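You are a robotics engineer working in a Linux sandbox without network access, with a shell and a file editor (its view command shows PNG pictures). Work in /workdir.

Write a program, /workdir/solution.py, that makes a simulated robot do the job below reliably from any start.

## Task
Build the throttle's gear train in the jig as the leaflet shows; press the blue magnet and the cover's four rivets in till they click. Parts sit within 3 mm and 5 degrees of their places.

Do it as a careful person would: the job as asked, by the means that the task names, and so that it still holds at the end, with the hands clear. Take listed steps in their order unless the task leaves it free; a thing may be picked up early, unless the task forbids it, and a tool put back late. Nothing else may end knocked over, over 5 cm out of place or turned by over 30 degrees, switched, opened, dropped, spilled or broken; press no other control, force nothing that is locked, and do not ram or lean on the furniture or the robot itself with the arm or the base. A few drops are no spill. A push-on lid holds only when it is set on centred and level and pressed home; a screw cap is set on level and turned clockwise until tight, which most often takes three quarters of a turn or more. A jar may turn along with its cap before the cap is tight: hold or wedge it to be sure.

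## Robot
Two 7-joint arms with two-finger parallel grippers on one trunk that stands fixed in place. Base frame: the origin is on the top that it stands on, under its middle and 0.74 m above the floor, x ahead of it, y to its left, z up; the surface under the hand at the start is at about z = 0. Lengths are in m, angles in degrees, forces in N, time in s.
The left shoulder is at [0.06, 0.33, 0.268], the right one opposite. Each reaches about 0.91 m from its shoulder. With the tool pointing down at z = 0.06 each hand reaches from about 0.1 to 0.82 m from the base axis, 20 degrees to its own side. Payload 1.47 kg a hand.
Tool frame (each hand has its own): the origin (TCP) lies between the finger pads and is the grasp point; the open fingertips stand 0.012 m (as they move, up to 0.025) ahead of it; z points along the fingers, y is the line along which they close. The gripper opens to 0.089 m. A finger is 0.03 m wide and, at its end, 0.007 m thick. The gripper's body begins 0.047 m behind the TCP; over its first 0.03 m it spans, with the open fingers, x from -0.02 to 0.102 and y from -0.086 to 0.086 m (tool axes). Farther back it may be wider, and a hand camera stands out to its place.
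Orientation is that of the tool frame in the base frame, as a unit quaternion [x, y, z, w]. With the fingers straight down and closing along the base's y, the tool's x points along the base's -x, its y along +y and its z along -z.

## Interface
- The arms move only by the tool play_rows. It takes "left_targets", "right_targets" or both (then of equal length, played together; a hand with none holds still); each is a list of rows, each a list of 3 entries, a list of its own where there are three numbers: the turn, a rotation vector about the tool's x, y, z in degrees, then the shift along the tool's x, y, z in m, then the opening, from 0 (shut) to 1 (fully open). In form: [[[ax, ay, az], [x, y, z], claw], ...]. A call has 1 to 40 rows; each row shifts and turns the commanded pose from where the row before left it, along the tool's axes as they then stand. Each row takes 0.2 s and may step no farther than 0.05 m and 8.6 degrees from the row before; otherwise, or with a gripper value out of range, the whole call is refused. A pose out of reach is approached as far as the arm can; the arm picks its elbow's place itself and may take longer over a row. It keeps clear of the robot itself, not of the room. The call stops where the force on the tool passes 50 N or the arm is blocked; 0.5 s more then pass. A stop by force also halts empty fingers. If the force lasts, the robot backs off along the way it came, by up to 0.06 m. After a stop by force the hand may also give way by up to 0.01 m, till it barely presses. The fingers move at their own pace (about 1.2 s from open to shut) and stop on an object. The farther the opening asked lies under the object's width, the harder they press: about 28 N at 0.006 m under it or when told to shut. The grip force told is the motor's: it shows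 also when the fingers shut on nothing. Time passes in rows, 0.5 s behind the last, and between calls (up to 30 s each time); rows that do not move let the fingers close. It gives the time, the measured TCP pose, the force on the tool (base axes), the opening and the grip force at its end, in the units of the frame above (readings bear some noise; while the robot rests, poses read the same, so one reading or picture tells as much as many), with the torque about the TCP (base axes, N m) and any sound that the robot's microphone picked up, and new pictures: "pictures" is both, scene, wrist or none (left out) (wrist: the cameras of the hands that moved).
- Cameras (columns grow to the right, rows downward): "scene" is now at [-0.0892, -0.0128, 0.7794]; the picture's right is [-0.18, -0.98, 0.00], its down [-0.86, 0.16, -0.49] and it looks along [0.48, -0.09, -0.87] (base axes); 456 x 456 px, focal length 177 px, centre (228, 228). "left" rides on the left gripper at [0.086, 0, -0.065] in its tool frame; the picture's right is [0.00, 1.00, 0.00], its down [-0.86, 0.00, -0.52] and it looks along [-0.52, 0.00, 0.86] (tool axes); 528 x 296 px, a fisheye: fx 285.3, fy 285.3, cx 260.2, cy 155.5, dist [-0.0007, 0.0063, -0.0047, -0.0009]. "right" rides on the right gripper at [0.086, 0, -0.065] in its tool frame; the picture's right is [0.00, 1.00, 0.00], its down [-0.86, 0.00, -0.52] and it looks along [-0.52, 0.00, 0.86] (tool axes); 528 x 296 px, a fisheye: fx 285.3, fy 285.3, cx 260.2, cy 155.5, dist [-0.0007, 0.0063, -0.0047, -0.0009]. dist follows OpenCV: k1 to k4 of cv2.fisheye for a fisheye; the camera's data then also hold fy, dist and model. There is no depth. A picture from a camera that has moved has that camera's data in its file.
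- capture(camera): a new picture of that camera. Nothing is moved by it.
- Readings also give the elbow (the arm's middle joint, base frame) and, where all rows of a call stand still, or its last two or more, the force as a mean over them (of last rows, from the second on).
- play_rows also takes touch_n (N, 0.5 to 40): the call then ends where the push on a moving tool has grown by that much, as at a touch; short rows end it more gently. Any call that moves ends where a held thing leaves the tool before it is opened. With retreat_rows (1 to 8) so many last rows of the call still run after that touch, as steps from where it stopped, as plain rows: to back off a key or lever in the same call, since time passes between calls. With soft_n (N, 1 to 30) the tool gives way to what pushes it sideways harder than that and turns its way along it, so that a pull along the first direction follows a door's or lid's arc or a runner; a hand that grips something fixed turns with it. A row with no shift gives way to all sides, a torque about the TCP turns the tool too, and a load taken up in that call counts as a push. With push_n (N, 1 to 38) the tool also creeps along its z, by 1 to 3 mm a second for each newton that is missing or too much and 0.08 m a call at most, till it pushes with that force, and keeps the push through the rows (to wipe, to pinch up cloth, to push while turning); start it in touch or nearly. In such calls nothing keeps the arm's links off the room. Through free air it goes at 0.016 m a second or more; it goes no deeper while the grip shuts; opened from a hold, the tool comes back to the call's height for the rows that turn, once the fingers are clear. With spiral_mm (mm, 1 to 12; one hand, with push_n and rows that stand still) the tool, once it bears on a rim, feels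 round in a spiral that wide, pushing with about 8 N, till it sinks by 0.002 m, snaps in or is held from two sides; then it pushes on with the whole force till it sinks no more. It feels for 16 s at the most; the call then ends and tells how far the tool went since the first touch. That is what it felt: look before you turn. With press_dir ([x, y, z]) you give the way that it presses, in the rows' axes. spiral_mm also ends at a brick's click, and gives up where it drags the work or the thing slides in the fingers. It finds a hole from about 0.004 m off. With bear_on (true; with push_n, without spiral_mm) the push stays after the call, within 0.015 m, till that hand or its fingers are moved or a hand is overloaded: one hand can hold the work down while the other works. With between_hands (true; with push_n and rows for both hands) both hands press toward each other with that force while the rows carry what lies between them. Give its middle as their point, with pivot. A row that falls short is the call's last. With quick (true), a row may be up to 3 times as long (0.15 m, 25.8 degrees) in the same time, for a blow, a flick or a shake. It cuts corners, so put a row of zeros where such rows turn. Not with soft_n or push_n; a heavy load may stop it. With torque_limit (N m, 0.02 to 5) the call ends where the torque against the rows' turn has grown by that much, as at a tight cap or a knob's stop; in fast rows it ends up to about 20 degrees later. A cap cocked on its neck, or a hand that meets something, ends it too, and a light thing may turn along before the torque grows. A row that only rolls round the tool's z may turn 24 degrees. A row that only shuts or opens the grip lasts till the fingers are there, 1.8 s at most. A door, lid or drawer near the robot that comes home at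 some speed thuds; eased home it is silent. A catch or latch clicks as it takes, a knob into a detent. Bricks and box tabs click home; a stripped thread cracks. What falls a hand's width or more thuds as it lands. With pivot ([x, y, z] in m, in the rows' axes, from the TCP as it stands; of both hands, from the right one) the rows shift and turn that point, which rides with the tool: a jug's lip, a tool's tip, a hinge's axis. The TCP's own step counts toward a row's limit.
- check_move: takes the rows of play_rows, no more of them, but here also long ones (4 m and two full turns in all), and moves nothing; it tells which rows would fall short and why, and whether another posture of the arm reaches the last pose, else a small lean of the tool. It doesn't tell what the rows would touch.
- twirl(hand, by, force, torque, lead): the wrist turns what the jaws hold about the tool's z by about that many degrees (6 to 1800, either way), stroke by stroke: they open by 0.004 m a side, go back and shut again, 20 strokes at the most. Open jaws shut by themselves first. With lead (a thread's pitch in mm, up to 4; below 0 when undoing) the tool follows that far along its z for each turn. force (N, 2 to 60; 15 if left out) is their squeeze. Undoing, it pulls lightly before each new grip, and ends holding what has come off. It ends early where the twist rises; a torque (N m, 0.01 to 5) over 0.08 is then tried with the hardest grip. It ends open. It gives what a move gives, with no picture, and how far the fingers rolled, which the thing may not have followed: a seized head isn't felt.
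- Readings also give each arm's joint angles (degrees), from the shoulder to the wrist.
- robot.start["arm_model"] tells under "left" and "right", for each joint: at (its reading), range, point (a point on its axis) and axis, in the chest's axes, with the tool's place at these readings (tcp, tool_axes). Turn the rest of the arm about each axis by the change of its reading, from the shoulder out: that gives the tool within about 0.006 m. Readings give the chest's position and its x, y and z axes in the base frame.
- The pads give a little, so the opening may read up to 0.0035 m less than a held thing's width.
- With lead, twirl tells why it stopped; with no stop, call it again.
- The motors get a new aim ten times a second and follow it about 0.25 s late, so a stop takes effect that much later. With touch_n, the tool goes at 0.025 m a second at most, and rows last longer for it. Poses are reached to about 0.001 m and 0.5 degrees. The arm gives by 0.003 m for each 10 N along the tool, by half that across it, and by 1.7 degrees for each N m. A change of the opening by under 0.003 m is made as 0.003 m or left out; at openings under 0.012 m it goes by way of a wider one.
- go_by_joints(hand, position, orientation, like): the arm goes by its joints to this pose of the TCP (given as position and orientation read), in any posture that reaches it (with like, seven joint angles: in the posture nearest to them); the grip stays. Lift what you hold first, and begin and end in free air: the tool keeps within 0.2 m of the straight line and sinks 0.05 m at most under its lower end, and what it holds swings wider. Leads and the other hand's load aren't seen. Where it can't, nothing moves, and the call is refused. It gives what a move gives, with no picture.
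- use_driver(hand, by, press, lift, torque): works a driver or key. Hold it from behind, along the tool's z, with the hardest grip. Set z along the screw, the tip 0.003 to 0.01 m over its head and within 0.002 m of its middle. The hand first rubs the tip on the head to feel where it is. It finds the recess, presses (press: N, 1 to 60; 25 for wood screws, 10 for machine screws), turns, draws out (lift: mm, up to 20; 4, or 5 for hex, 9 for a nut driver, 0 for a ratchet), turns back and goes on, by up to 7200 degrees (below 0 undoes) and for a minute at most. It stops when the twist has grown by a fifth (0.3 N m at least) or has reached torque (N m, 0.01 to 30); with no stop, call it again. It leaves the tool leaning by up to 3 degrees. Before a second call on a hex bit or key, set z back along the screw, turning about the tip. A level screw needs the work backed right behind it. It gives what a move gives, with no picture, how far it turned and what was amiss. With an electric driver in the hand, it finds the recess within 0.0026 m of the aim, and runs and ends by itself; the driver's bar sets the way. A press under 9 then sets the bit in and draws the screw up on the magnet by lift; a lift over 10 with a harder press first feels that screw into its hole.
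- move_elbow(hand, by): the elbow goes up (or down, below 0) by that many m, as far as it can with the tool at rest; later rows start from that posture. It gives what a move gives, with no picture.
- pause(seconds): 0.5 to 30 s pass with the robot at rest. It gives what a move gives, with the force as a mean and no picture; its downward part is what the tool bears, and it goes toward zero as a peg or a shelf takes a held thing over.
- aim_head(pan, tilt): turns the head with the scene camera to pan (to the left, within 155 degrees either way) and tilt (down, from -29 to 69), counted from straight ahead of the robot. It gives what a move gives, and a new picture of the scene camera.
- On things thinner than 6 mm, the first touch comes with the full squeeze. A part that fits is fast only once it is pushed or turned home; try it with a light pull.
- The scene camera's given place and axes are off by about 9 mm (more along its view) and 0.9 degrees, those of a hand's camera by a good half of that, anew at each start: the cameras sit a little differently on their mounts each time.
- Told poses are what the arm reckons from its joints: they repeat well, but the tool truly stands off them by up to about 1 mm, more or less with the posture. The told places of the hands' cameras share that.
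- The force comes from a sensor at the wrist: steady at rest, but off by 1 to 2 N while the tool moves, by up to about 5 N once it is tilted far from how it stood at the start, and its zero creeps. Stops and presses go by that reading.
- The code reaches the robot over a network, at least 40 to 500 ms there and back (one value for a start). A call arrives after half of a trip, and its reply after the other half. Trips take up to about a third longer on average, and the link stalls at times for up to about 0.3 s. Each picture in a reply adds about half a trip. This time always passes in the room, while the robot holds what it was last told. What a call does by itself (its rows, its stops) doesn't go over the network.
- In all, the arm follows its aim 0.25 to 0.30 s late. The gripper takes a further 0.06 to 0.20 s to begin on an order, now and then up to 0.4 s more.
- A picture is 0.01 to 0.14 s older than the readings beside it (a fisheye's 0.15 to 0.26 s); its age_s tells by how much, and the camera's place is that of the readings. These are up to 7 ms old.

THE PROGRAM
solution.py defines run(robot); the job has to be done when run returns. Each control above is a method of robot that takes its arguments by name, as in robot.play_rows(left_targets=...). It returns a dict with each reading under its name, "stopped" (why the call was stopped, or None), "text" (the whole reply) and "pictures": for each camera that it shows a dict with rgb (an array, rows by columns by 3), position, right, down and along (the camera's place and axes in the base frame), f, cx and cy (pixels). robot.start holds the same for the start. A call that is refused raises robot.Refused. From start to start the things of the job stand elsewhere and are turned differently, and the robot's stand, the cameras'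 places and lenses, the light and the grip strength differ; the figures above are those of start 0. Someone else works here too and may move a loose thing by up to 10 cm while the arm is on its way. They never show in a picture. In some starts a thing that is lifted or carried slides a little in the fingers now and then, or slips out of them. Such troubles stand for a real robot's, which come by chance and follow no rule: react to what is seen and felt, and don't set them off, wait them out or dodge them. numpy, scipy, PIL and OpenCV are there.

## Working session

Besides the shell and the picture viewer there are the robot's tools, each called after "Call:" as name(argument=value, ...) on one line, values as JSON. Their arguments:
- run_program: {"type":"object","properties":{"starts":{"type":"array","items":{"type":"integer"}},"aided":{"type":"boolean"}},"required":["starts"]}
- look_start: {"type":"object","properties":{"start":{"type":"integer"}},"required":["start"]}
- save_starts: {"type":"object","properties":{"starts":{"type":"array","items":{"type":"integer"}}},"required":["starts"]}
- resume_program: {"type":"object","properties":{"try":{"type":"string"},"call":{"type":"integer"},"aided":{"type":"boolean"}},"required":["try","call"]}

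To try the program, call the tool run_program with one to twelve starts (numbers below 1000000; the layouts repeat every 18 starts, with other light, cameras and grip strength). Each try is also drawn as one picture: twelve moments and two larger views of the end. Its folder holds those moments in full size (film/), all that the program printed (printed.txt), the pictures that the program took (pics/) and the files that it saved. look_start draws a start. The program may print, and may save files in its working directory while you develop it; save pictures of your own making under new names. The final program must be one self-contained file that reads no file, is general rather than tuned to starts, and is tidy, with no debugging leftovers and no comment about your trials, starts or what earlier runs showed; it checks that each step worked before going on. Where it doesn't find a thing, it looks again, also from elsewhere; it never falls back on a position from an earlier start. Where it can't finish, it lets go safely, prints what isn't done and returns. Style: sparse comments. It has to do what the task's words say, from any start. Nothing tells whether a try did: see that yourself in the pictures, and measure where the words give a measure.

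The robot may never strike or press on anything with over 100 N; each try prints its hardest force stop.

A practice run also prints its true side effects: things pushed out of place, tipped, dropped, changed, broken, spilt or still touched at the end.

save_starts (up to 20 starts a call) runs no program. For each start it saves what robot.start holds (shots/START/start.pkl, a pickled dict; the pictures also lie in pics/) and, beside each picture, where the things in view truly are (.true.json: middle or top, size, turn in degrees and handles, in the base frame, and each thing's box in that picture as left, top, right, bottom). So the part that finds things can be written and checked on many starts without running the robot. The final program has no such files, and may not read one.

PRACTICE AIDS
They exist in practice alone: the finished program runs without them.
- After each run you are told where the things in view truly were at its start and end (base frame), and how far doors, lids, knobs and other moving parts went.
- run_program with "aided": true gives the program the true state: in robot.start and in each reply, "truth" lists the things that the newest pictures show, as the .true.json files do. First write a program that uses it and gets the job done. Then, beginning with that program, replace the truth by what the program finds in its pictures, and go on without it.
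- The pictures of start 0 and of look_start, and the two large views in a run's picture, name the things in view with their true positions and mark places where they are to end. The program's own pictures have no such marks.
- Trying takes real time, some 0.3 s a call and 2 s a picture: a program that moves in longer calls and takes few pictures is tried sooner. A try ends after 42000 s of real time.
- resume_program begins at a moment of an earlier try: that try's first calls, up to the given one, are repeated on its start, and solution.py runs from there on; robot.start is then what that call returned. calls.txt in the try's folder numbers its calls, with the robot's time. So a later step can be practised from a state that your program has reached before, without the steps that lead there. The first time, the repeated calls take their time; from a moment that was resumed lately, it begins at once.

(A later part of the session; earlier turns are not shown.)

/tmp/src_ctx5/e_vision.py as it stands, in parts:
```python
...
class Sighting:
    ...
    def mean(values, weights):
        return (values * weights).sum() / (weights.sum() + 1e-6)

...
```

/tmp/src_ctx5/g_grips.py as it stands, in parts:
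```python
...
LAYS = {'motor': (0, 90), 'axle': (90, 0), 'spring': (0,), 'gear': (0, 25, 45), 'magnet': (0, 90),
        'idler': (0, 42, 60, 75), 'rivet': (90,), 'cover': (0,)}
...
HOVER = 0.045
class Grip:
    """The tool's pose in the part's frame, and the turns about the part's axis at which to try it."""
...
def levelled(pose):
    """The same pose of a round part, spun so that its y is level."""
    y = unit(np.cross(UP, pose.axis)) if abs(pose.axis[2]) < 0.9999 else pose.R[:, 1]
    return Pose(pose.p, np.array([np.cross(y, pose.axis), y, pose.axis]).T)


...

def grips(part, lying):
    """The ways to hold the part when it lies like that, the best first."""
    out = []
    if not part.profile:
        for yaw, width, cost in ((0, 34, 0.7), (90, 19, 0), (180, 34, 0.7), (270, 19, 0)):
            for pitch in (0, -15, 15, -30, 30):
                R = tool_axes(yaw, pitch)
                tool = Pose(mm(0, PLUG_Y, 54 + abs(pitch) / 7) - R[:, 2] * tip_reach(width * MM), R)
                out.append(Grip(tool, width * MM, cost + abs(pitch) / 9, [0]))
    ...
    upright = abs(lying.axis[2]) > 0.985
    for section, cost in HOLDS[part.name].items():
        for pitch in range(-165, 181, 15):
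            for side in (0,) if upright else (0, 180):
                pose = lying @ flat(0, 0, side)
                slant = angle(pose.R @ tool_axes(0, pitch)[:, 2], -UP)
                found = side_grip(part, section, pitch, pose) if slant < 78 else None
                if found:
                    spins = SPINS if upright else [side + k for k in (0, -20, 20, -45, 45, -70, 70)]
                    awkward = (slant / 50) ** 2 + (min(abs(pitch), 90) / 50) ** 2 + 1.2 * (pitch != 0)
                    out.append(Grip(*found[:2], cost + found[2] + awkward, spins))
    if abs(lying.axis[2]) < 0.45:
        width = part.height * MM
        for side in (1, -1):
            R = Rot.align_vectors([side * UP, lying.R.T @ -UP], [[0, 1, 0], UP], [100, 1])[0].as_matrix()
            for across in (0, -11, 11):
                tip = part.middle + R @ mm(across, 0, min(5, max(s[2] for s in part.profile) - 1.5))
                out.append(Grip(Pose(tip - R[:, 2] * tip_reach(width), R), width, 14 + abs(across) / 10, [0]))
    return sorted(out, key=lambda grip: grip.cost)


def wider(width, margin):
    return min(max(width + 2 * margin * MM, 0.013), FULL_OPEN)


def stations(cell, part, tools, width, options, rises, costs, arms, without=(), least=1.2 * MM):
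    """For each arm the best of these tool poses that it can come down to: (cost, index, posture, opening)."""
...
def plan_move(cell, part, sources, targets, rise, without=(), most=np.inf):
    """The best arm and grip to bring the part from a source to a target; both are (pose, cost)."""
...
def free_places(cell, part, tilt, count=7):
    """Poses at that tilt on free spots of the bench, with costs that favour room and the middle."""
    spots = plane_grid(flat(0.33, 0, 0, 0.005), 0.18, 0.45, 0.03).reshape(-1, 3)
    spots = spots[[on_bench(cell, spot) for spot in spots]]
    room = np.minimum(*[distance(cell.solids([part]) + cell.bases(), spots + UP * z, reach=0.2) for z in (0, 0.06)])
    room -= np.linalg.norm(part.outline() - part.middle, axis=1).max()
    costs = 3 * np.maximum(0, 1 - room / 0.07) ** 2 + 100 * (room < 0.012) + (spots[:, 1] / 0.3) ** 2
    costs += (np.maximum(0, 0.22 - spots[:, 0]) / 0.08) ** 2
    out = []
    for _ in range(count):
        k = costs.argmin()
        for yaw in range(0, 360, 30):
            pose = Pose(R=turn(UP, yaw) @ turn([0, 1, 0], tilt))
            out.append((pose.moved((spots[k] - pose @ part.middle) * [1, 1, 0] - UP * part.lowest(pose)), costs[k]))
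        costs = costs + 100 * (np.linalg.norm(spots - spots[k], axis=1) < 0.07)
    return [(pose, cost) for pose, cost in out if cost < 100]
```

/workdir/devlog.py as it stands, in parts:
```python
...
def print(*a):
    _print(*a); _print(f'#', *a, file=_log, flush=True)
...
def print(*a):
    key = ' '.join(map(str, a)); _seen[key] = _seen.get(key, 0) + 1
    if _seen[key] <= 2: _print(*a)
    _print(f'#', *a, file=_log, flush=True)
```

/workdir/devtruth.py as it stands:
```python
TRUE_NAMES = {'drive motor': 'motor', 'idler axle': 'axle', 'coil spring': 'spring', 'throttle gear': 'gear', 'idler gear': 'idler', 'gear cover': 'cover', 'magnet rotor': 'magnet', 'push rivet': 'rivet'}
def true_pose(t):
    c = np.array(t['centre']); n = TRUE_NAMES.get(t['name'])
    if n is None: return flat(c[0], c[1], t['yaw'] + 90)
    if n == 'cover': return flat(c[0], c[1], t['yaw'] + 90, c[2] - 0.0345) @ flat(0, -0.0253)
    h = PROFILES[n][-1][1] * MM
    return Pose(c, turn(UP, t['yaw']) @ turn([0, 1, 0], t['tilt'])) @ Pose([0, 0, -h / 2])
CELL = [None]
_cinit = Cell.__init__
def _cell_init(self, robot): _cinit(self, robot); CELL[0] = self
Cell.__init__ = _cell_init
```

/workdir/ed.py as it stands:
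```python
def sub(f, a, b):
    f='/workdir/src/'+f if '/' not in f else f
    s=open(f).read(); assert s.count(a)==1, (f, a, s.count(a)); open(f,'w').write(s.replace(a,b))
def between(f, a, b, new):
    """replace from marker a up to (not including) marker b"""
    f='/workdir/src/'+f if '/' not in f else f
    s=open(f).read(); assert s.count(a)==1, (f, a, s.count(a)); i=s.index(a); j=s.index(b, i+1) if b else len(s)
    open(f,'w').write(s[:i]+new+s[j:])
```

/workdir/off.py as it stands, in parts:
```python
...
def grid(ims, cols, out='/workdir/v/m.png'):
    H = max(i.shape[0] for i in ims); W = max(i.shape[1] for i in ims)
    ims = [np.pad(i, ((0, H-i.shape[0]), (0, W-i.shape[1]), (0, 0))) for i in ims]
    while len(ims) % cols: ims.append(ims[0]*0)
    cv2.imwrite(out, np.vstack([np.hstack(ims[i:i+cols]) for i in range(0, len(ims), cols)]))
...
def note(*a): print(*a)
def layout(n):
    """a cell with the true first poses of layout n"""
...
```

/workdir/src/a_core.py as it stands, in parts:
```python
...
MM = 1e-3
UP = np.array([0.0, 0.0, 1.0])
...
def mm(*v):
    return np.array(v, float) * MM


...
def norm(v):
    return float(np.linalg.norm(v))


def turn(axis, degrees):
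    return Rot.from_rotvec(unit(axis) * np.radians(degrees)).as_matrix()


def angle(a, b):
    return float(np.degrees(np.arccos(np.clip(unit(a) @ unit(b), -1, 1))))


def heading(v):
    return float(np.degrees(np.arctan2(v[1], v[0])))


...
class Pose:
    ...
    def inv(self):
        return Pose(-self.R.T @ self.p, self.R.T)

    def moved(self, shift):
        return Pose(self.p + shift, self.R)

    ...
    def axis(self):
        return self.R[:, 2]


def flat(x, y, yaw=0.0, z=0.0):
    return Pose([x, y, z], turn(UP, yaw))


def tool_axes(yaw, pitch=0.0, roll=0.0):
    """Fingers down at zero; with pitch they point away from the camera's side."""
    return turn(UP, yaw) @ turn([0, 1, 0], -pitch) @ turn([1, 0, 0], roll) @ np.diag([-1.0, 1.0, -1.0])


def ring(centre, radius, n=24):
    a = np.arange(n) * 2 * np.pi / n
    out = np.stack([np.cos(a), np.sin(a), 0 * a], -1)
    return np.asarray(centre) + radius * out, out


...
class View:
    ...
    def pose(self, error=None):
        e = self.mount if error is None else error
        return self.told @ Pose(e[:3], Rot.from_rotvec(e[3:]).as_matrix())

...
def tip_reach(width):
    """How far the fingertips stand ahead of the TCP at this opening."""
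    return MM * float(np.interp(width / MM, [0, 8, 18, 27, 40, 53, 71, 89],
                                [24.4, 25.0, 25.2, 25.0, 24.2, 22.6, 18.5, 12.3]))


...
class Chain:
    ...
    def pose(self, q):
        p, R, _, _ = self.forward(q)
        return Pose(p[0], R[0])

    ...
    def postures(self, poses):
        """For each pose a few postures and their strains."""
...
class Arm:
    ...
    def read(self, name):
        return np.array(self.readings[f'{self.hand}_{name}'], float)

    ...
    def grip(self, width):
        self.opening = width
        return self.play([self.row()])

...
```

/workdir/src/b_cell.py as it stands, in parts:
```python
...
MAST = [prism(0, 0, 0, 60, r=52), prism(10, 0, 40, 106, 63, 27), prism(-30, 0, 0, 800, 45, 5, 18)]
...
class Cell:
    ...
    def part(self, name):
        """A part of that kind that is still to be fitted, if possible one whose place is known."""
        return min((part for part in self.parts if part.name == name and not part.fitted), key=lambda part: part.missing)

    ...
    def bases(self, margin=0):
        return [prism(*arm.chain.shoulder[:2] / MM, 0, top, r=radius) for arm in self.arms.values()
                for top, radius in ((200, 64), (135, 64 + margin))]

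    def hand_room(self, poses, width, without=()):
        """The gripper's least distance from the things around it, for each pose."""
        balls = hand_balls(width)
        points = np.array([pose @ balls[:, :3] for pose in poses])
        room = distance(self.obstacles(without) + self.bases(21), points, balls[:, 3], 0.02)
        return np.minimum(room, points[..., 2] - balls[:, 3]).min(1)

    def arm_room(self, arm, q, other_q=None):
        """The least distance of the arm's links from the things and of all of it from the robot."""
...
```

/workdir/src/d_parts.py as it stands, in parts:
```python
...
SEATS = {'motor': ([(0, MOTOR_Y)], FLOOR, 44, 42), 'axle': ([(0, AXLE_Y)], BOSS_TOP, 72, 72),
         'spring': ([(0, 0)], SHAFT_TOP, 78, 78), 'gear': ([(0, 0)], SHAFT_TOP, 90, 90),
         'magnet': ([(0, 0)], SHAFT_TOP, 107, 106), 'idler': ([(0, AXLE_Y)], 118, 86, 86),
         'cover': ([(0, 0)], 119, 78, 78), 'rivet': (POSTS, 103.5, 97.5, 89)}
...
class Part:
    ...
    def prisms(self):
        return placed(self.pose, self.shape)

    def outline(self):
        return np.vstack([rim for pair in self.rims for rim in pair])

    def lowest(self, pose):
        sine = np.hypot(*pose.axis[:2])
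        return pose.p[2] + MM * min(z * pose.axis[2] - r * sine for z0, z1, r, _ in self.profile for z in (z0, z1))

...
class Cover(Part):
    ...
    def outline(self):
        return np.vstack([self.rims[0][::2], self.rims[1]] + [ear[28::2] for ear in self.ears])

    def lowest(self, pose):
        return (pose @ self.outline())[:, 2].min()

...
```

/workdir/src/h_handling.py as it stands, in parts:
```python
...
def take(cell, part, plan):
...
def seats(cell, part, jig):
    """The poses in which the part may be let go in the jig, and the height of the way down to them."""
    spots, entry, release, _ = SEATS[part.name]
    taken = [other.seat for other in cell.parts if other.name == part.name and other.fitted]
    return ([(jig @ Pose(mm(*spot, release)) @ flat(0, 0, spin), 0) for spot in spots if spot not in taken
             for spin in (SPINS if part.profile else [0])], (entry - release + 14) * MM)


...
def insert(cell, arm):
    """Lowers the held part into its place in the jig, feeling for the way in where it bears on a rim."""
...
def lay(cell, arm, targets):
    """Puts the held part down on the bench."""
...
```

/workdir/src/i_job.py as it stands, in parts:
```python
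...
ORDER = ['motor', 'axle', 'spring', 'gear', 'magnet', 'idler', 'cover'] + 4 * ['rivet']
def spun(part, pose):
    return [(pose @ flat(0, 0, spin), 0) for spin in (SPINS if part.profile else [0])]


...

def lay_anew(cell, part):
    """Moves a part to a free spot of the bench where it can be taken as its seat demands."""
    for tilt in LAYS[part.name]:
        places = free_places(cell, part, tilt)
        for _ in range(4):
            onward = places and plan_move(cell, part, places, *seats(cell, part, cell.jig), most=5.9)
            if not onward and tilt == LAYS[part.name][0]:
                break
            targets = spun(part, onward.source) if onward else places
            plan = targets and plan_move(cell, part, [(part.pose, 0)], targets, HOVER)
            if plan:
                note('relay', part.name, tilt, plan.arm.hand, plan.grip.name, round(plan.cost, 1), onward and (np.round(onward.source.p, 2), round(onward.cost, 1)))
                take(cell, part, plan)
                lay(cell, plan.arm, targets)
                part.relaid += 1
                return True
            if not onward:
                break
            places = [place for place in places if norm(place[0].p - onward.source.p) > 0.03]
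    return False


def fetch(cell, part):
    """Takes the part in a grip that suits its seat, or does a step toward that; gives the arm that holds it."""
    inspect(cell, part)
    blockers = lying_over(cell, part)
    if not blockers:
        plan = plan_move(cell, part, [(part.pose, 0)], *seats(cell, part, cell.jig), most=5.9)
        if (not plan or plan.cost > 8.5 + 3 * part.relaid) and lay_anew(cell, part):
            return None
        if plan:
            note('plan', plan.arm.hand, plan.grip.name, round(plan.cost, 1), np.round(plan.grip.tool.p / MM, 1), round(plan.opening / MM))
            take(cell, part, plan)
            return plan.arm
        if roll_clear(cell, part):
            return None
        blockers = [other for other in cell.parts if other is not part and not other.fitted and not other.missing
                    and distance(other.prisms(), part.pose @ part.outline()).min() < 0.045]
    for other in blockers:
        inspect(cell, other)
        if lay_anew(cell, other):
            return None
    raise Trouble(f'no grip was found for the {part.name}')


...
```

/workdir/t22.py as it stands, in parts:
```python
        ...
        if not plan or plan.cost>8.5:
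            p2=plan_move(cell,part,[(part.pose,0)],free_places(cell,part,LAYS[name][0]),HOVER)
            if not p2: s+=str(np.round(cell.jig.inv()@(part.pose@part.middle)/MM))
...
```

```bash
cd /workdir && cat >> off.py <<'E'
def plan_view(cell, mark=(), sc=0.55):
    """top view, x up"""
    im = np.full((int(800*sc), int(1300*sc), 3), 255, np.uint8)
    def px(P): return np.stack([(0.65 - P[:, 1]) * 1e3 * sc, (0.7 - P[:, 0]) * 1e3 * sc], -1).astype(np.int32)
    around = np.round(ring((0, 0, 0), 1, 16)[1], 9)
    def draw(prisms, col):
        for frame, size in prisms:
            rim = np.sign(around) * size[:3] + around * size[3]
            cv2.polylines(im, [cv2.convexHull(px(frame @ np.vstack([rim + UP * size[2], rim - UP * size[2]])))], True, col, 1, cv2.LINE_AA)
    for k, v in cell.fixtures.items():
        if k != 'sign': draw(v, (150, 150, 150))
    draw(MAST + cell.bases(21), (0, 0, 0))
    for p in cell.parts:
        if p.pose is not None: draw(p.prisms(), dict(rivet=(0, 0, 255), gear=(0, 140, 255), magnet=(255, 0, 0), spring=(0, 200, 200), motor=(0, 160, 0)).get(p.name, (90, 60, 90)))
    return im
def why(cell, part):
    for g in grips(part, part.pose):
        tools = [part.pose @ flat(0, 0, s) @ g.tool for s in g.spins]
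        rooms = np.array([cell.hand_room([t.moved(UP * r) for t in tools], wider(g.width, 2.5), [part]) for r in (0, 0.012, 0.028, 0.045)]) * 1e3
        out = []
        for j in np.argsort(-rooms.min(0))[:3]:
            if rooms[:, j].min() > -3:
                o = []
                for arm in cell.arms.values():
                    q, c = arm.chain.postures([tools[j]]); ok = np.isfinite(c[0])
                    o.append(f'{arm.hand[0]}:' + (f'{c[0].min():.1f}/{cell.arm_room(arm, q[0][ok]).max() * 1e3:.0f}' if ok.any() else '-'))
                out.append(f'{g.spins[j]} {np.round(rooms[:, j]).astype(int)} ' + ' '.join(o))
        if out: print('  ', g.name, round(g.cost, 1), ' | '.join(out))
def nearest(cell, x, y): return min(cell.parts, key=lambda p: norm((cell.jig.inv() @ (p.pose @ p.middle))[:2] - mm(x, y)))
E
cat > t24.py <<'E'
from off import *
ims=[]
for n,pts in ((2,[(-111,-350)]),(4,[(-42,-72),(-182,-316)]),(11,[(-93,220)]),(12,[(-81,-66),(-132,-188)])):
    cell=layout(n); ims.append(plan_view(cell))
    for x,y in pts:
        p=nearest(cell,x,y); print(n,p.name,p.pose@p.middle/MM, p.pose.axis)
        keep=cell.parts; cell.parts=[q for q in keep if q is p or q.name=='rivet']
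        why(cell,p); cell.parts=keep
grid(ims,2)
E
python3 t24.py
```

```text
2 rivet [ 199. -353.    7.] [0.44 0.9  0.  ]
   (14, 3) 2.8 0 [ 2 14 20 20] l:0.4/7 r:- | 20 [-3  9 20 20] l:0.3/26 r:0.6/26
   (14, 2) 3.0 0 [ 0 12 20 20] l:1.0/18 r:2.1/18 | 20 [-2 10 20 20] l:0.5/31 r:0.6/31
   (14, 4) 3.0 180 [ 3 15 16 16] l:0.1/-4 r:- | 200 [-2 10 20 20] l:0.1/19 r:0.0/19 | 160 [-2 -1 -1 -1] l:1.0/-22 r:-
   (14, 4) 3.0 0 [ 3 15 16 16] l:0.1/-4 r:- | 20 [-2 10 20 20] l:0.1/19 r:0.2/19
   (14, 5) 3.5 180 [2 7 7 7] l:0.1/-19 r:- | 200 [-3  9 20 20] l:0.1/12 r:-
   (14, 5) 3.5 0 [2 7 7 7] l:0.0/-19 r:- | 20 [-3  9 20 20] l:0.0/12 r:-
   (14, 6) 4.4 180 [2 4 5 6] l:0.4/-54 r:- | 200 [-2 10 20 20] l:- r:-
   (14, 6) 4.4 0 [2 4 5 6] l:0.0/-54 r:- | 20 [-2 10 20 20] l:- r:-
   (14, 7) 4.5 200 [-2 10 20 20] l:- r:3.3/2
   (14, 7) 4.5 20 [-2 10 20 20] l:- r:3.3/2
   (14, 8) 4.8 200 [-2 10 14 14] l:- r:2.5/-4
   (14, 8) 4.8 20 [-2 10 14 14] l:- r:2.8/-4
   (14, 9) 5.3 200 [-3  9  9  9] l:- r:2.2/-9
   (14, 10) 5.9 200 [-2  5  5  5] l:- r:1.0/-13
   (6, 3) 8.8 0 [ 2 14 18 18] l:0.4/-1 r:2.5/-1 | 20 [-2 10 20 20] l:0.3/18 r:0.6/18
   (6, 4) 9.0 180 [2 8 8 8] l:0.1/-13 r:- | 200 [-1 11 20 20] l:0.1/12 r:0.0/12
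   (6, 4) 9.0 0 [2 8 8 8] l:0.1/-13 r:- | 20 [-1 11 20 20] l:0.1/12 r:0.2/12
   (6, 5) 9.5 180 [-1 -1 -1 -1] l:0.1/-29 r:- | 200 [-1 11 20 20] l:0.4/5 r:-
   (6, 5) 9.5 0 [-1 -1 -1 -1] l:0.0/-29 r:- | 20 [-1 11 20 20] l:0.3/5 r:-
   (6, 2) 10.3 0 [-1 11 20 20] l:1.0/2 r:2.2/2
   (6, 6) 10.4 200 [ 1 13 19 19] l:- r:- | 225 [-3  9 20 20] l:- r:0.0/38
   (6, 6) 10.4 20 [ 1 13 19 19] l:- r:- | 45 [-3  9 20 20] l:- r:0.0/38
   (6, 9) 11.3 200 [-2 10 11 11] l:- r:0.6/-8
   (6, 10) 11.9 200 [-1  8  8  8] l:- r:0.9/-10
   (6, 7) 12.3 200 [-3  9 15 15] l:- r:3.8/-4
   (6, 7) 12.3 20 [-3  9 15 15] l:- r:3.8/-4
   (26, 6) 14.0 0 [-2 -2  0 16] l:0.0/-71 r:-
   (26, 6) 15.1 0 [ 2  9  9 20] l:0.0/-67 r:-
4 rivet [318. -25.  13.] [-0. -0. -1.]
   (14, 12) 4.7 180 [-1  2 12 20] l:0.0/50 r:0.5/50 | 0 [-1  2 12 20] l:0.4/50 r:0.0/50 | 165 [-2  2 13 20] l:0.0/50 r:0.1/50
   (14, 11) 5.2 195 [ 2  7 12 20] l:0.1/50 r:1.3/50 | 210 [ 1  6 13 20] l:0.1/50 r:2.1/50 | 225 [ 0  4 10 20] l:0.0/50 r:1.8/50
   (14, 10) 5.7 15 [-1  5 18 19] l:0.5/50 r:0.7/50 | 90 [-2 -2  3 12] l:0.4/50 r:0.4/50 | 330 [-2  7 18 18] l:1.5/50 r:0.4/50
   (14, 10) 5.7 195 [-1  5 18 19] l:0.0/50 r:2.7/50 | 270 [-2 -2  3 12] l:0.3/50 r:0.3/50 | 150 [-2  7 18 18] l:0.0/50 r:0.2/50
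   (14, 9) 6.4 345 [ 2 11 20 20] l:1.0/50 r:1.1/50 | 0 [ 1  9 20 20] l:0.7/50 r:0.8/50 | 15 [ 1  7 18 20] l:0.6/48 r:0.7/50
   (14, 9) 6.4 165 [-2 10 20 20] l:0.0/50 r:0.5/50 | 150 [-2  8 20 20] l:0.0/50 r:0.3/50 | 135 [-2  6 20 20] l:0.0/50 r:0.2/50
   (14, 8) 6.8 345 [ 2 11 20 20] l:1.0/50 r:1.1/50 | 330 [ 2  8 20 20] l:1.6/50 r:1.8/50 | 315 [ 0  5 19 20] l:2.0/50 r:1.0/50
   (6, 12) 10.4 0 [ 1  7 20 20] l:0.4/50 r:0.0/50 | 180 [ 1  7 20 20] l:0.0/50 r:0.6/50 | 345 [ 1  9 20 20] l:0.7/50 r:0.0/50
   (6, 11) 10.5 330 [ 7 12 20 20] l:1.5/40 r:0.1/50 | 30 [ 7 14 20 20] l:0.2/50 r:3.6/50 | 345 [ 7 12 20 20] l:0.9/50 r:0.4/50
   (6, 11) 10.5 150 [ 7 12 20 20] l:0.0/50 r:0.1/50 | 210 [ 7 14 20 20] l:0.0/50 r:4.1/50 | 165 [ 7 12 20 20] l:0.0/50 r:0.4/50
   (6, 10) 10.8 0 [ 5 13 20 20] l:0.7/50 r:1.0/50 | 15 [ 5 13 20 20] l:0.5/50 r:0.7/50 | 345 [ 5 15 20 20] l:1.0/50 r:0.4/50
   (6, 10) 10.8 180 [ 5 13 20 20] l:0.0/50 r:1.0/50 | 165 [ 5 15 20 20] l:0.0/50 r:0.3/50 | 195 [ 5 13 20 20] l:0.0/50 r:2.8/50
   (6, 9) 11.3 345 [11 20 20 20] l:1.0/50 r:1.1/50 | 0 [10 19 20 20] l:0.7/50 r:0.9/50 | 330 [ 9 18 20 20] l:1.5/50 r:1.0/50
   (6, 9) 11.3 165 [ 8 20 20 20] l:0.0/50 r:0.5/50 | 150 [ 8 18 20 20] l:0.0/50 r:0.3/50 | 135 [ 8 16 20 20] l:0.0/50 r:0.2/50
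   (6, 8) 11.9 345 [11 18 20 20] l:1.0/50 r:1.1/50 | 0 [10 18 20 20] l:0.7/26 r:0.9/50 | 15 [10 16 20 20] l:0.6/4 r:1.0/16
   (6, 7) 12.7 345 [ 0 12 20 20] l:- r:- | 330 [ 0 12 20 20] l:- r:2.0/48 | 45 [ 0 12 13 14] l:0.7/-3 r:2.1/13
4 rivet [ 178. -269.    7.] [-0.85  0.52  0.  ]
   (14, 4) 3.0 200 [-3 -3 -3 -3] l:1.1/-23 r:2.8/-23
   (14, 4) 3.0 20 [-3 -3 -3 -3] l:1.3/-23 r:2.4/-23
   (14, 5) 3.5 200 [-3  4  4  4] l:0.8/-16 r:3.1/-16
   (14, 5) 3.5 20 [-3  4  4  4] l:0.8/-16 r:3.1/-16
   (14, 6) 4.4 200 [-2  5  5  5] l:0.4/-13 r:-
   (14, 6) 4.4 20 [-2  5  5  5] l:0.1/-13 r:-
   (14, 7) 4.5 200 [-2 10 16 16] l:0.7/-3 r:-
   (14, 7) 4.5 20 [-2 10 16 16] l:0.1/-3 r:-
   (14, 8) 4.8 180 [3 9 9 9] l:0.5/-12 r:- | 200 [-2 10 20 20] l:1.0/8 r:0.3/8
   (14, 8) 4.8 0 [3 9 9 9] l:0.0/-12 r:- | 20 [-2 10 20 20] l:0.1/8 r:0.0/8
   (14, 9) 5.3 180 [ 2 14 19 19] l:- r:- | 200 [-3  9 20 20] l:1.2/18 r:0.7/18
   (14, 9) 5.3 0 [-2 10 19 19] l:- r:0.0/2
   (14, 10) 5.9 180 [ 2 14 20 20] l:- r:2.1/14 | 200 [-2 10 20 20] l:- r:0.6/25 | 160 [-2 10 15 15] l:- r:1.3/-0
   (6, 4) 9.0 200 [-1  5  5  5] l:1.1/-18 r:2.6/-18
   (6, 4) 9.0 20 [-1  5  5  5] l:1.2/-18 r:2.2/-18
   (6, 5) 9.5 200 [-1 11 14 14] l:0.8/-8 r:2.8/-8
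   (6, 5) 9.5 20 [-1 11 14 14] l:0.8/-8 r:2.8/-8
   (6, 6) 10.4 200 [ 1 13 20 20] l:0.4/4 r:- | 225 [-3  9 20 20] l:0.9/36 r:0.0/36
   (6, 6) 10.4 20 [ 1 13 20 20] l:0.1/4 r:- | 45 [-3  9 20 20] l:0.5/36 r:0.0/36
   (6, 9) 11.3 180 [ 2 14 20 20] l:- r:- | 200 [-2 10 20 20] l:3.0/30 r:0.7/30
   (6, 9) 11.3 0 [-2 10 20 20] l:- r:0.0/16
   (6, 10) 11.9 180 [ 2 14 20 20] l:- r:2.0/28 | 200 [-1 11 20 20] l:- r:0.6/38 | 160 [-1 11 20 20] l:- r:1.3/13
   (6, 7) 12.3 180 [ 1 13 16 18] l:0.5/-14 r:- | 200 [-3  9 20 20] l:0.8/16 r:0.4/16
   (6, 7) 12.3 0 [ 1 13 18 18] l:0.0/-14 r:- | 20 [-3  9 20 20] l:0.1/16 r:0.4/16
   (26, 6) 15.1 0 [ 2  3  4 17] l:0.3/-52 r:-
11 gear [166. 317.   8.] [0. 0. 1.]
   (19, 2) 3.0 315 [-3 -3 -3 -3] l:- r:0.1/6 | 330 [-3 -3 -3 -3] l:- r:0.1/6
   (19, 3) 4.2 135 [1 1 1 1] l:- r:0.1/-19 | 150 [1 1 1 1] l:- r:0.3/-19 | 120 [-3 -3 -3 -3] l:- r:0.2/-19
   (19, 3) 4.2 315 [1 1 1 1] l:0.0/24 r:0.1/24 | 330 [1 1 1 1] l:0.0/24 r:0.3/24 | 300 [-3 -3 -3 -3] l:0.0/16 r:0.2/16
   (19, 4) 5.1 135 [6 6 6 6] l:2.4/29 r:0.3/11 | 150 [6 6 6 6] l:2.4/29 r:- | 120 [2 2 2 2] l:2.3/27 r:0.4/10
   (19, 5) 6.5 150 [-3  9 11 11] l:1.5/44 r:- | 210 [-3  1  1  1] l:1.4/-0 r:- | 120 [-3  6  8  8] l:1.4/39 r:0.5/-1
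   (56, 2) 9.2 315 [0 0 0 0] l:- r:0.1/5 | 330 [-1 -1 -1 -1] l:- r:0.1/4
   (56, 3) 10.4 135 [-1  4  4  4] l:- r:0.1/-13 | 150 [-1  3  3  3] l:- r:0.3/-13
   (56, 4) 11.3 150 [2 8 8 8] l:2.2/24 r:- | 135 [2 8 8 8] l:2.2/24 r:0.3/15 | 120 [0 0 0 0] l:2.2/22 r:0.4/14
12 rivet [ 179. -119.    7.] [-0.75 -0.67  0.  ]
   (14, 3) 2.8 20 [-3  9 20 20] l:1.7/-87 r:-
   (14, 4) 3.0 180 [ 3 15 20 20] l:0.0/-72 r:- | 200 [-2 10 20 20] l:0.1/-6 r:- | 160 [-2  6 12 12] l:0.0/-95 r:-
   (14, 4) 3.0 0 [ 3 15 20 20] l:0.4/-72 r:- | -20 [-2  6 14 20] l:0.0/-95 r:- | 20 [-2 10 20 20] l:1.7/-67 r:-
   (14, 5) 3.5 180 [ 2 14 20 20] l:0.0/-20 r:- | 200 [-3  9 20 20] l:0.2/15 r:1.6/-40 | 160 [-3  9 17 17] l:0.0/-38 r:-
   (14, 5) 3.5 0 [ 2 14 20 20] l:0.3/-20 r:- | -20 [-3  9 20 20] l:0.0/-38 r:- | 20 [-3  9 20 20] l:1.5/-30 r:1.6/-40
   (14, 6) 4.4 180 [ 3 15 20 20] l:0.0/28 r:- | 200 [-2 10 20 20] l:0.8/37 r:0.1/37 | 160 [-2 10 19 20] l:0.0/13 r:1.7/13
   (14, 6) 4.4 0 [ 1  7 13 20] l:0.0/30 r:- | -20 [-2  7 19 20] l:0.0/16 r:1.7/50
   (14, 7) 4.5 180 [ 2 11 20 20] l:0.1/46 r:1.8/50 | 160 [-2 10 20 20] l:0.0/38 r:1.2/38
   (6, 3) 8.8 20 [-2 10 20 20] l:1.7/-85 r:-
   (6, 4) 9.0 180 [-1  8 20 20] l:0.0/-60 r:- | 200 [-1 10 20 20] l:0.1/1 r:- | 160 [-1  6 19 20] l:0.0/-82 r:-
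   (6, 4) 9.0 0 [-1  8 20 20] l:0.4/-60 r:- | -20 [-1  6 19 20] l:0.0/-82 r:- | 20 [-1 10 20 20] l:1.8/-73 r:-
   (6, 5) 9.5 180 [-2  3 18 18] l:0.0/-4 r:-
   (6, 5) 9.5 0 [-2  3 18 18] l:0.2/-4 r:-
   (6, 2) 10.3 20 [-2  1  4 12] l:1.6/-58 r:-
12 rivet [ 128. -242.    7.] [-0.86  0.51  0.  ]
```

View /workdir/v/m.png

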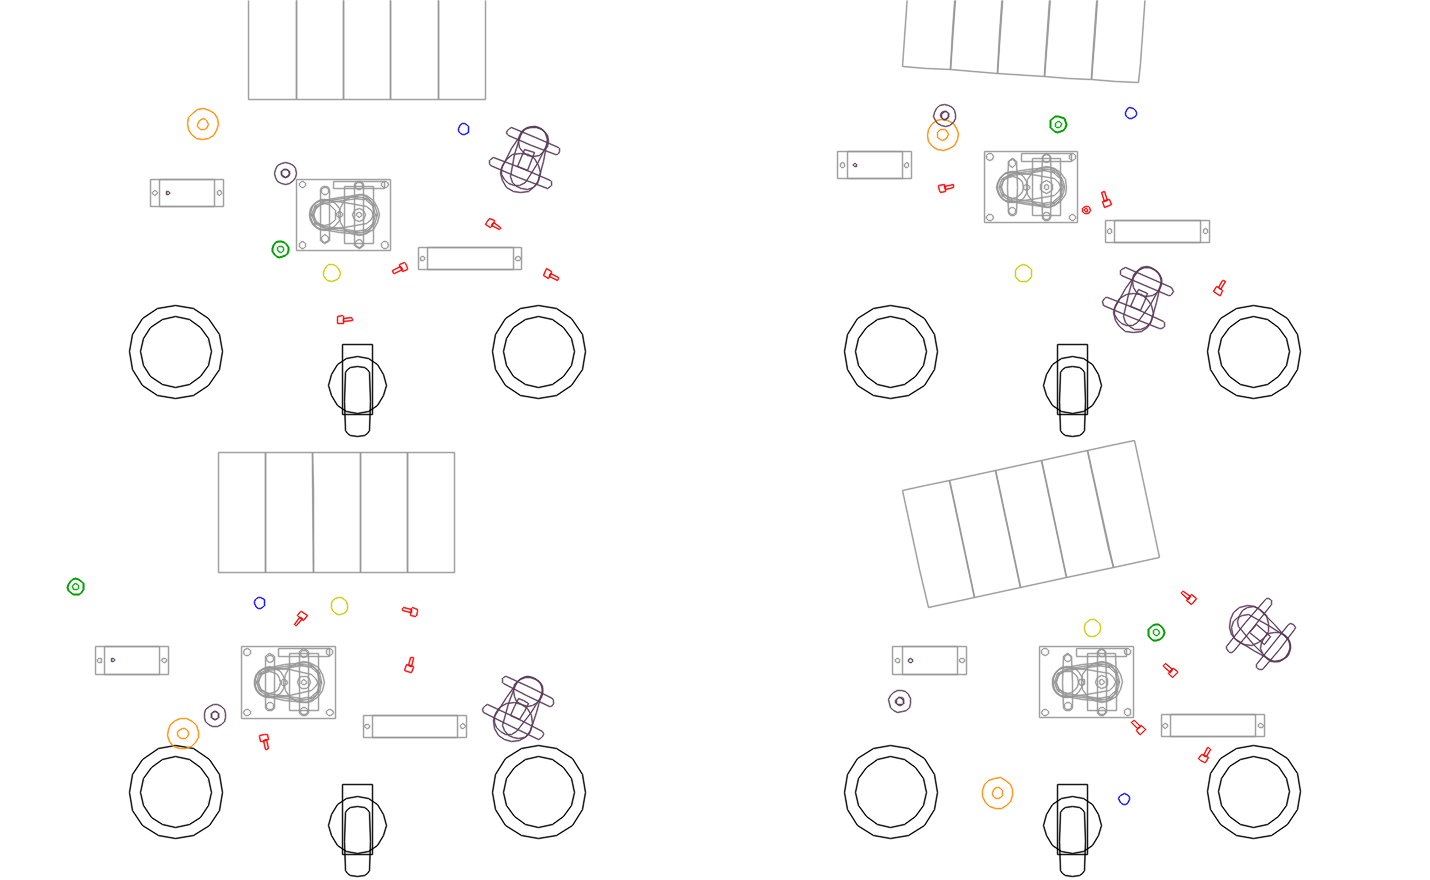

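```bash
cd /workdir && cat > /tmp/e2.py <<'E'
import sys; sys.path.insert(0,'/workdir')
from ed import *
between('g_grips.py', "    if abs(lying.axis[2]) < 0.45:\n        width = part.height", "def wider(", '''    if abs(lying.axis[2]) < 0.45:
        out += rough_grips(part, lying)
    return sorted(out, key=lambda grip: grip.cost)


''')
sub('g_grips.py', "def grips(part, lying):", '''def rough_grips(part, lying):
    """Grips askew across the whole of a lying part, which are good enough to move it."""
    points, out = lying @ part.outline(), []
    for yaw in heading(lying.axis) + np.array([-130, -110, -90, -70, -50, 50, 70, 90, 110, 130]):
        ahead, closing = turn(UP, yaw).T[:2]
        across = points @ closing
        ends = np.array([points[np.abs(across - end) < 0.3 * MM].mean(0) for end in (across.min(), across.max())])
        width, middle = np.ptp(across), ends.mean(0)
        skew = angle(ends[1] - ends[0], closing)
        for pitch in range(-60, 46, 15) if skew < 27 and width < 0.075 else ():
            R = tool_axes(yaw, pitch)
            height = max(part.lowest(lying) + 1.7 * MM, middle[2] - 9 * MM) + 15 * MM * abs(R[2, 0])
            tips = middle + UP * (height - middle[2]) + np.outer(np.arange(-20, 21) * MM, ahead)
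            on_pad = (ends - tips[:, None]) @ R
            margin = np.minimum(15 * MM - np.abs(on_pad[..., 0]), -on_pad[..., 2]).min(1)
            good = np.flatnonzero(margin > min(3 * MM, margin.max() - 0.1 * MM))
            for k in {good[0], good[-1]} if margin.max() > 1.4 * MM else ():
                tool = lying.inv() @ Pose(tips[k] - R[:, 2] * tip_reach(width), R)
                out.append(Grip(tool, width, 12 + (pitch / 50) ** 2 + skew / 10 - margin[k] / (3 * MM), [0]))
    return out


def grips(part, lying):''')
sub('g_grips.py', "(0, -20, 20, -45, 45, -70, 70)", "(0, -10, 10, -20, 20, -45, 45, -70, 70)")
sub('g_grips.py', """        for yaw in range(0, 360, 30):
            pose = Pose(R=turn(UP, yaw) @ turn([0, 1, 0], tilt))
""", """        for yaw in range(0, 360, 30):
            pose = levelled(Pose(R=turn(UP, yaw) @ turn([0, 1, 0], tilt)))
""")
between('i_job.py', "def lay_anew(", "def fetch(", '''def plan_relay(cell, part):
    """A move to a free spot of the bench where the part can be taken as its seat demands: (plan, targets)."""
    for tilt in LAYS[part.name]:
        places = free_places(cell, part, tilt)
        for _ in range(3):
            onward = places and plan_move(cell, part, places, *seats(cell, part, cell.jig), most=5.9)
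            if not onward:
                break
            targets = spun(part, onward.source)
            plan = plan_move(cell, part, [(part.pose, 0)], targets, HOVER)
            if plan:
                return plan, targets
            places = [place for place in places if norm((place[0].p - onward.source.p)[:2]) > 0.04]
        targets = [(pose @ flat(0, 0, spin), cost) for pose, cost in free_places(cell, part, tilt) for spin in (0, 180)]
        plan = targets and plan_move(cell, part, [(part.pose, 0)], targets, HOVER)
        if plan:
            return plan, targets


def lay_anew(cell, part):
    found = plan_relay(cell, part)
    if found:
        plan, targets = found
        note('relay', part.name, plan.arm.hand, plan.grip.name, round(plan.cost, 1), len(targets), np.round(targets[0][0].p, 2), round(angle(targets[0][0].axis, UP)))
        take(cell, part, plan)
        lay(cell, plan.arm, targets)
        part.relaid += 1
    return bool(found)


''')
s=open('/workdir/t22.py').read()
s=s.replace("p2=plan_move(cell,part,[(part.pose,0)],free_places(cell,part,LAYS[name][0]),HOVER)","p2=plan_relay(cell,part); s+=f'<{len(p2[1]) if p2 else 0},{time.time()-t0:.0f}s>'; p2=p2 and p2[0]")
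open('/workdir/t22.py','w').write(s)
E
python3 /tmp/e2.py; (python3 t22.py 2 4 7 1 > /tmp/a.txt 2>&1 & python3 t22.py 11 12 13 14 16 > /tmp/b.txt 2>&1; wait); cat /tmp/a.txt /tmp/b.txt
```

```text
2 mot:l0=2.3 axl:l0=0.6 spr:r0=3.7 gea:l0=0.9 mag:r0=1.0 idl:l0=1.1 cov:r0=0.9 riv:l4=7.0 riv:l4=15.5<24,15s>/relay r(26, 6)=13.2 riv:l3=7.1 riv:NONE<24,18s>/relay r(28, 7)=16.2
4 mot:l0=1.9 axl:l0=0.4 spr:l0=3.5 gea:l0=2.1(under) mag:l0=0.9 idl:l0=0.8 cov:l0=1.1 riv:l4=6.5 riv:l4=6.3 riv:NONE<0,42s>[-42. -72.  13.]/relay NONE riv:NONE<24,18s>/relay r(28, 7)=13.7
7 mot:l0=2.3 axl:r0=1.7 spr:r0=3.8 gea:l3=5.3 mag:r0=1.7 idl:r1=3.7 cov:r0=1.0 riv:r4=6.3 riv:NONE<24,14s>/relay r(14, 7)=8.6 riv:NONE<0,39s>[-73.  15.   7.]/relay NONE riv:r3=5.8
1 mot:r0=2.6 axl:l0=0.9 spr:NONE(under)<0,14s>[-37. 171.   6.]/relay NONE gea:r0=1.4 mag:l0=3.5 idl:r0=1.5 cov:r0=0.9 riv:NONE<24,11s>/relay r(14, 7)=7.9 riv:l6=14.6<24,10s>/relay l(14, 6)=7.7 riv:NONE<24,11s>/relay r(14, 7)=7.2 riv:r2=6.0
11 mot:l0=1.8 axl:l0=0.7 spr:l0=3.1 gea:NONE<0,22s>[-93. 220.   8.]/relay NONE mag:l0=0.9 idl:l2=3.5 cov:r2=4.4 riv:l3=6.5 riv:NONE<24,14s>/relay l(14, 7)=13.6 riv:r3=6.1 riv:NONE<24,17s>/relay r(14, 5)=6.2
12 mot:r0=2.4 axl:r0=1.7 spr:r0=3.3 gea:r2=4.1 mag:l2=4.3 idl:l2=3.7 cov:r0=1.1 riv:NONE<24,14s>/relay r(14, 7)=8.6 riv:NONE<24,26s>/relay l(14, 6)=7.4 riv:r3=5.9 riv:NONE<0,41s>[-132. -188.    7.]/relay NONE
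13 mot:l0=1.9 axl:l0=0.5 spr:l1=3.6 gea:NONE(under)<24,3s>/relay l(56, 1)=11.0 mag:l0=1.4 idl:l0=1.1 cov:l0=0.8 riv:NONE<24,11s>/relay r(6, 6)=14.8 riv:r2=5.2 riv:l6=12.6<24,10s>/relay l(14, 6)=6.8 riv:NONE<24,13s>/relay r(14, 8)=8.0
14 mot:r0=2.1 axl:r0=0.9 spr:l0=3.4 gea:l0=1.3 mag:r1=2.6 idl:r0=1.9 cov:r0=0.4 riv:NONE<24,12s>/relay l(28, 6)=16.2 riv:l3=5.2 riv:r4=9.0<24,11s>/relay r(14, 7)=6.5 riv:r2=5.8
16 mot:NONE<24,5s>/relay l(29, 2)=2.4 axl:l0=0.5 spr:l0=3.0 gea:l0=1.0 mag:l1=3.0 idl:r4=12.4<24,3s>/relay l(40, 3)=10.9 cov:l0=0.8 riv:l4=7.7 riv:l3=6.0 riv:r4=7.3 riv:l4=8.1
```

```bash
cd /workdir && cat > t24.py <<'E'
from off import *
def fit_all(cell, upto):
    for name in ORDER[:upto]:
        p=cell.part(name); spots,e,r,h=SEATS[name]; p.pose=cell.jig@Pose(mm(*spots[0],h)); p.fitted=True; p.seat=spots[0]
for n,x,y,up in ((4,-42,-72,7),(11,-93,220,3),(12,-132,-188,7)):
    cell=layout(n); p=nearest(cell,x,y); fit_all(cell,up); print(n,p.name,p.pose@p.middle/MM, p.pose.axis)
    why(cell,p)
    for g in grips(p,p.pose):
        tools=[p.pose@flat(0,0,s)@g.tool for s in g.spins]
        st=stations(cell,p,tools,g.width,[wider(g.width,6),wider(g.width,2.5)],(0.012,0.028,HOVER),np.zeros(len(tools)),cell.arms.values())
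        if st: print('   station',g.name,{a.hand:round(v[0],1) for a,v in st.items()})
E
python3 t24.py
```

```text
4 rivet [318. -25.  13.] [-0. -0. -1.]
   (14, 12) 4.7 165 [-2  0  4  7] l:0.0/50 r:0.1/50
   (14, 10) 5.7 15 [-1  5 18 19] l:0.5/50 r:0.7/50 | 90 [-2 -2  1  7] l:0.4/50 r:0.4/50 | 330 [-2  7 18 18] l:1.5/50 r:0.4/50
   (14, 10) 5.7 195 [-1  5 18 19] l:0.0/50 r:2.7/50 | 270 [-2 -2  1  7] l:0.3/50 r:0.3/50 | 150 [-2  7 18 18] l:0.0/50 r:0.2/50
   (14, 9) 6.4 345 [ 2 11 20 20] l:1.0/50 r:1.1/50 | 0 [ 1  9 20 20] l:0.7/50 r:0.8/50 | 15 [ 1  7 18 20] l:0.6/48 r:0.7/50
   (14, 9) 6.4 165 [-2 10 20 20] l:0.0/50 r:0.5/50 | 150 [-2  8 20 20] l:0.0/50 r:0.3/50 | 135 [-2  6 20 20] l:0.0/50 r:0.2/50
   (14, 8) 6.8 345 [ 2 11 20 20] l:1.0/50 r:1.1/50 | 330 [ 2  8 20 20] l:1.6/50 r:1.8/50 | 315 [ 0  5 19 20] l:2.0/50 r:1.0/50
   (6, 12) 10.4 165 [0 3 6 9] l:0.0/50 r:0.1/50 | 60 [ 0  0  5 13] l:0.0/50 r:0.0/50 | 240 [-2  4  9 13] l:0.0/50 r:0.9/50
   (6, 11) 10.5 330 [ 7 12 20 20] l:1.5/40 r:0.1/50 | 315 [ 5 11 11 14] l:1.9/50 r:0.1/50 | 75 [ 4 10 20 20] l:0.1/50 r:0.9/50
   (6, 11) 10.5 150 [ 7 12 20 20] l:0.0/50 r:0.1/50 | 210 [ 7 14 20 20] l:0.0/50 r:4.1/50 | 165 [ 7 12 20 20] l:0.0/50 r:0.4/50
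   (6, 10) 10.8 0 [ 5 13 20 20] l:0.7/50 r:1.0/50 | 15 [ 5 13 20 20] l:0.5/50 r:0.7/50 | 345 [ 5 15 20 20] l:1.0/50 r:0.4/50
   (6, 10) 10.8 180 [ 5 13 20 20] l:0.0/50 r:1.0/50 | 165 [ 5 15 20 20] l:0.0/50 r:0.3/50 | 195 [ 5 13 20 20] l:0.0/50 r:2.8/50
   (6, 9) 11.3 345 [11 20 20 20] l:1.0/50 r:1.1/50 | 0 [10 19 20 20] l:0.7/50 r:0.9/50 | 330 [ 9 18 20 20] l:1.5/50 r:1.0/50
   (6, 9) 11.3 165 [ 8 20 20 20] l:0.0/50 r:0.5/50 | 150 [ 8 18 20 20] l:0.0/50 r:0.3/50 | 135 [ 8 16 20 20] l:0.0/50 r:0.2/50
   (6, 8) 11.9 345 [11 18 20 20] l:1.0/50 r:1.1/50 | 0 [10 18 20 20] l:0.7/26 r:0.9/50 | 15 [10 16 20 20] l:0.6/4 r:1.0/16
   (6, 7) 12.7 345 [ 0 12 20 20] l:- r:- | 330 [ 0 12 20 20] l:- r:2.0/48 | 45 [ 0 12 13 14] l:0.7/-3 r:2.1/13
   station (14, 9) {'left': np.float64(4.9), 'right': np.float64(2.9)}
   station (14, 8) {'left': np.float64(5.0), 'right': np.float64(4.1)}
   station (6, 11) {'left': np.float64(1.5), 'right': np.float64(0.4)}
   station (6, 11) {'left': np.float64(0.6), 'right': np.float64(0.4)}
   station (6, 10) {'left': np.float64(1.8), 'right': np.float64(0.7)}
   station (6, 10) {'left': np.float64(0.5), 'right': np.float64(0.4)}
   station (6, 9) {'left': np.float64(2.1), 'right': np.float64(1.3)}
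   station (6, 9) {'left': np.float64(0.5), 'right': np.float64(0.5)}
   station (6, 8) {'left': np.float64(2.4), 'right': np.float64(1.7)}
11 gear [166. 317.   8.] [0. 0. 1.]
   (19, 2) 3.0 315 [-3 -3 -3 -3] l:- r:0.1/6 | 330 [-3 -3 -3 -3] l:- r:0.1/6
   (19, 3) 4.2 135 [1 1 1 1] l:- r:0.1/-19 | 150 [1 1 1 1] l:- r:0.3/-19 | 120 [-3 -3 -3 -3] l:- r:0.2/-19
   (19, 3) 4.2 315 [1 1 1 1] l:0.0/24 r:0.1/24 | 330 [1 1 1 1] l:0.0/24 r:0.3/24 | 300 [-3 -3 -3 -3] l:0.0/16 r:0.2/16
   (19, 4) 5.1 135 [6 6 6 6] l:2.4/29 r:0.3/11 | 150 [6 6 6 6] l:2.4/29 r:- | 120 [2 2 2 2] l:2.3/27 r:0.4/10
   (19, 5) 6.5 150 [-3  9 11 11] l:1.5/44 r:- | 210 [-3  1  1  1] l:1.4/-0 r:- | 120 [-3  6  8  8] l:1.4/32 r:0.5/-1
   (56, 2) 9.2 315 [0 0 0 0] l:- r:0.1/5 | 330 [-1 -1 -1 -1] l:- r:0.1/4
   (56, 3) 10.4 135 [-1  4  4  4] l:- r:0.1/-13 | 150 [-1  3  3  3] l:- r:0.3/-13
   (56, 4) 11.3 135 [0 8 8 8] l:2.2/24 r:0.3/15 | 120 [0 0 0 0] l:2.2/22 r:0.4/14 | 165 [-1 -1 -1 -1] l:2.2/22 r:-
12 rivet [ 128. -242.    7.] [-0.86  0.51  0.  ]
   (26, 6) 11.2 0 [1 1 1 1] l:0.5/9 r:-
   (28, 7) 11.2 0 [1 1 1 1] l:0.2/8 r:-
   (6, 9) 11.3 190 [-2 -2 -2 -2] l:0.7/-20 r:1.5/-20
   (26, 6) 11.3 0 [2 3 3 3] l:0.5/11 r:-
   (28, 7) 11.3 0 [3 3 3 3] l:0.2/10 r:-
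   (26, 6) 11.7 0 [1 4 4 4] l:0.8/-11 r:-
   (26, 6) 11.7 0 [-2  4  4  4] l:0.6/27 r:0.0/27
   (28, 7) 11.7 0 [-2  5  5  5] l:0.3/27 r:0.0/27
   (28, 7) 11.7 0 [1 5 5 5] l:0.5/-10 r:-
   (26, 6) 11.7 0 [0 5 5 5] l:0.8/-11 r:-
   (26, 6) 11.7 0 [-2  3  5  5] l:0.6/27 r:0.0/27
   (28, 7) 11.7 0 [-2  6  6  6] l:0.3/28 r:0.0/28
   (28, 5) 11.7 0 [-3 -3 -3 -3] l:0.7/-12 r:-
   (28, 7) 11.7 0 [0 6 6 6] l:0.5/-9 r:-
   (28, 5) 11.7 0 [-3 -3 -3 -3] l:1.3/15 r:0.0/15
   (28, 5) 12.3 0 [0 0 0 0] l:0.7/14 r:2.2/6
   (28, 5) 12.4 0 [0 2 2 2] l:0.7/15 r:2.1/15
```

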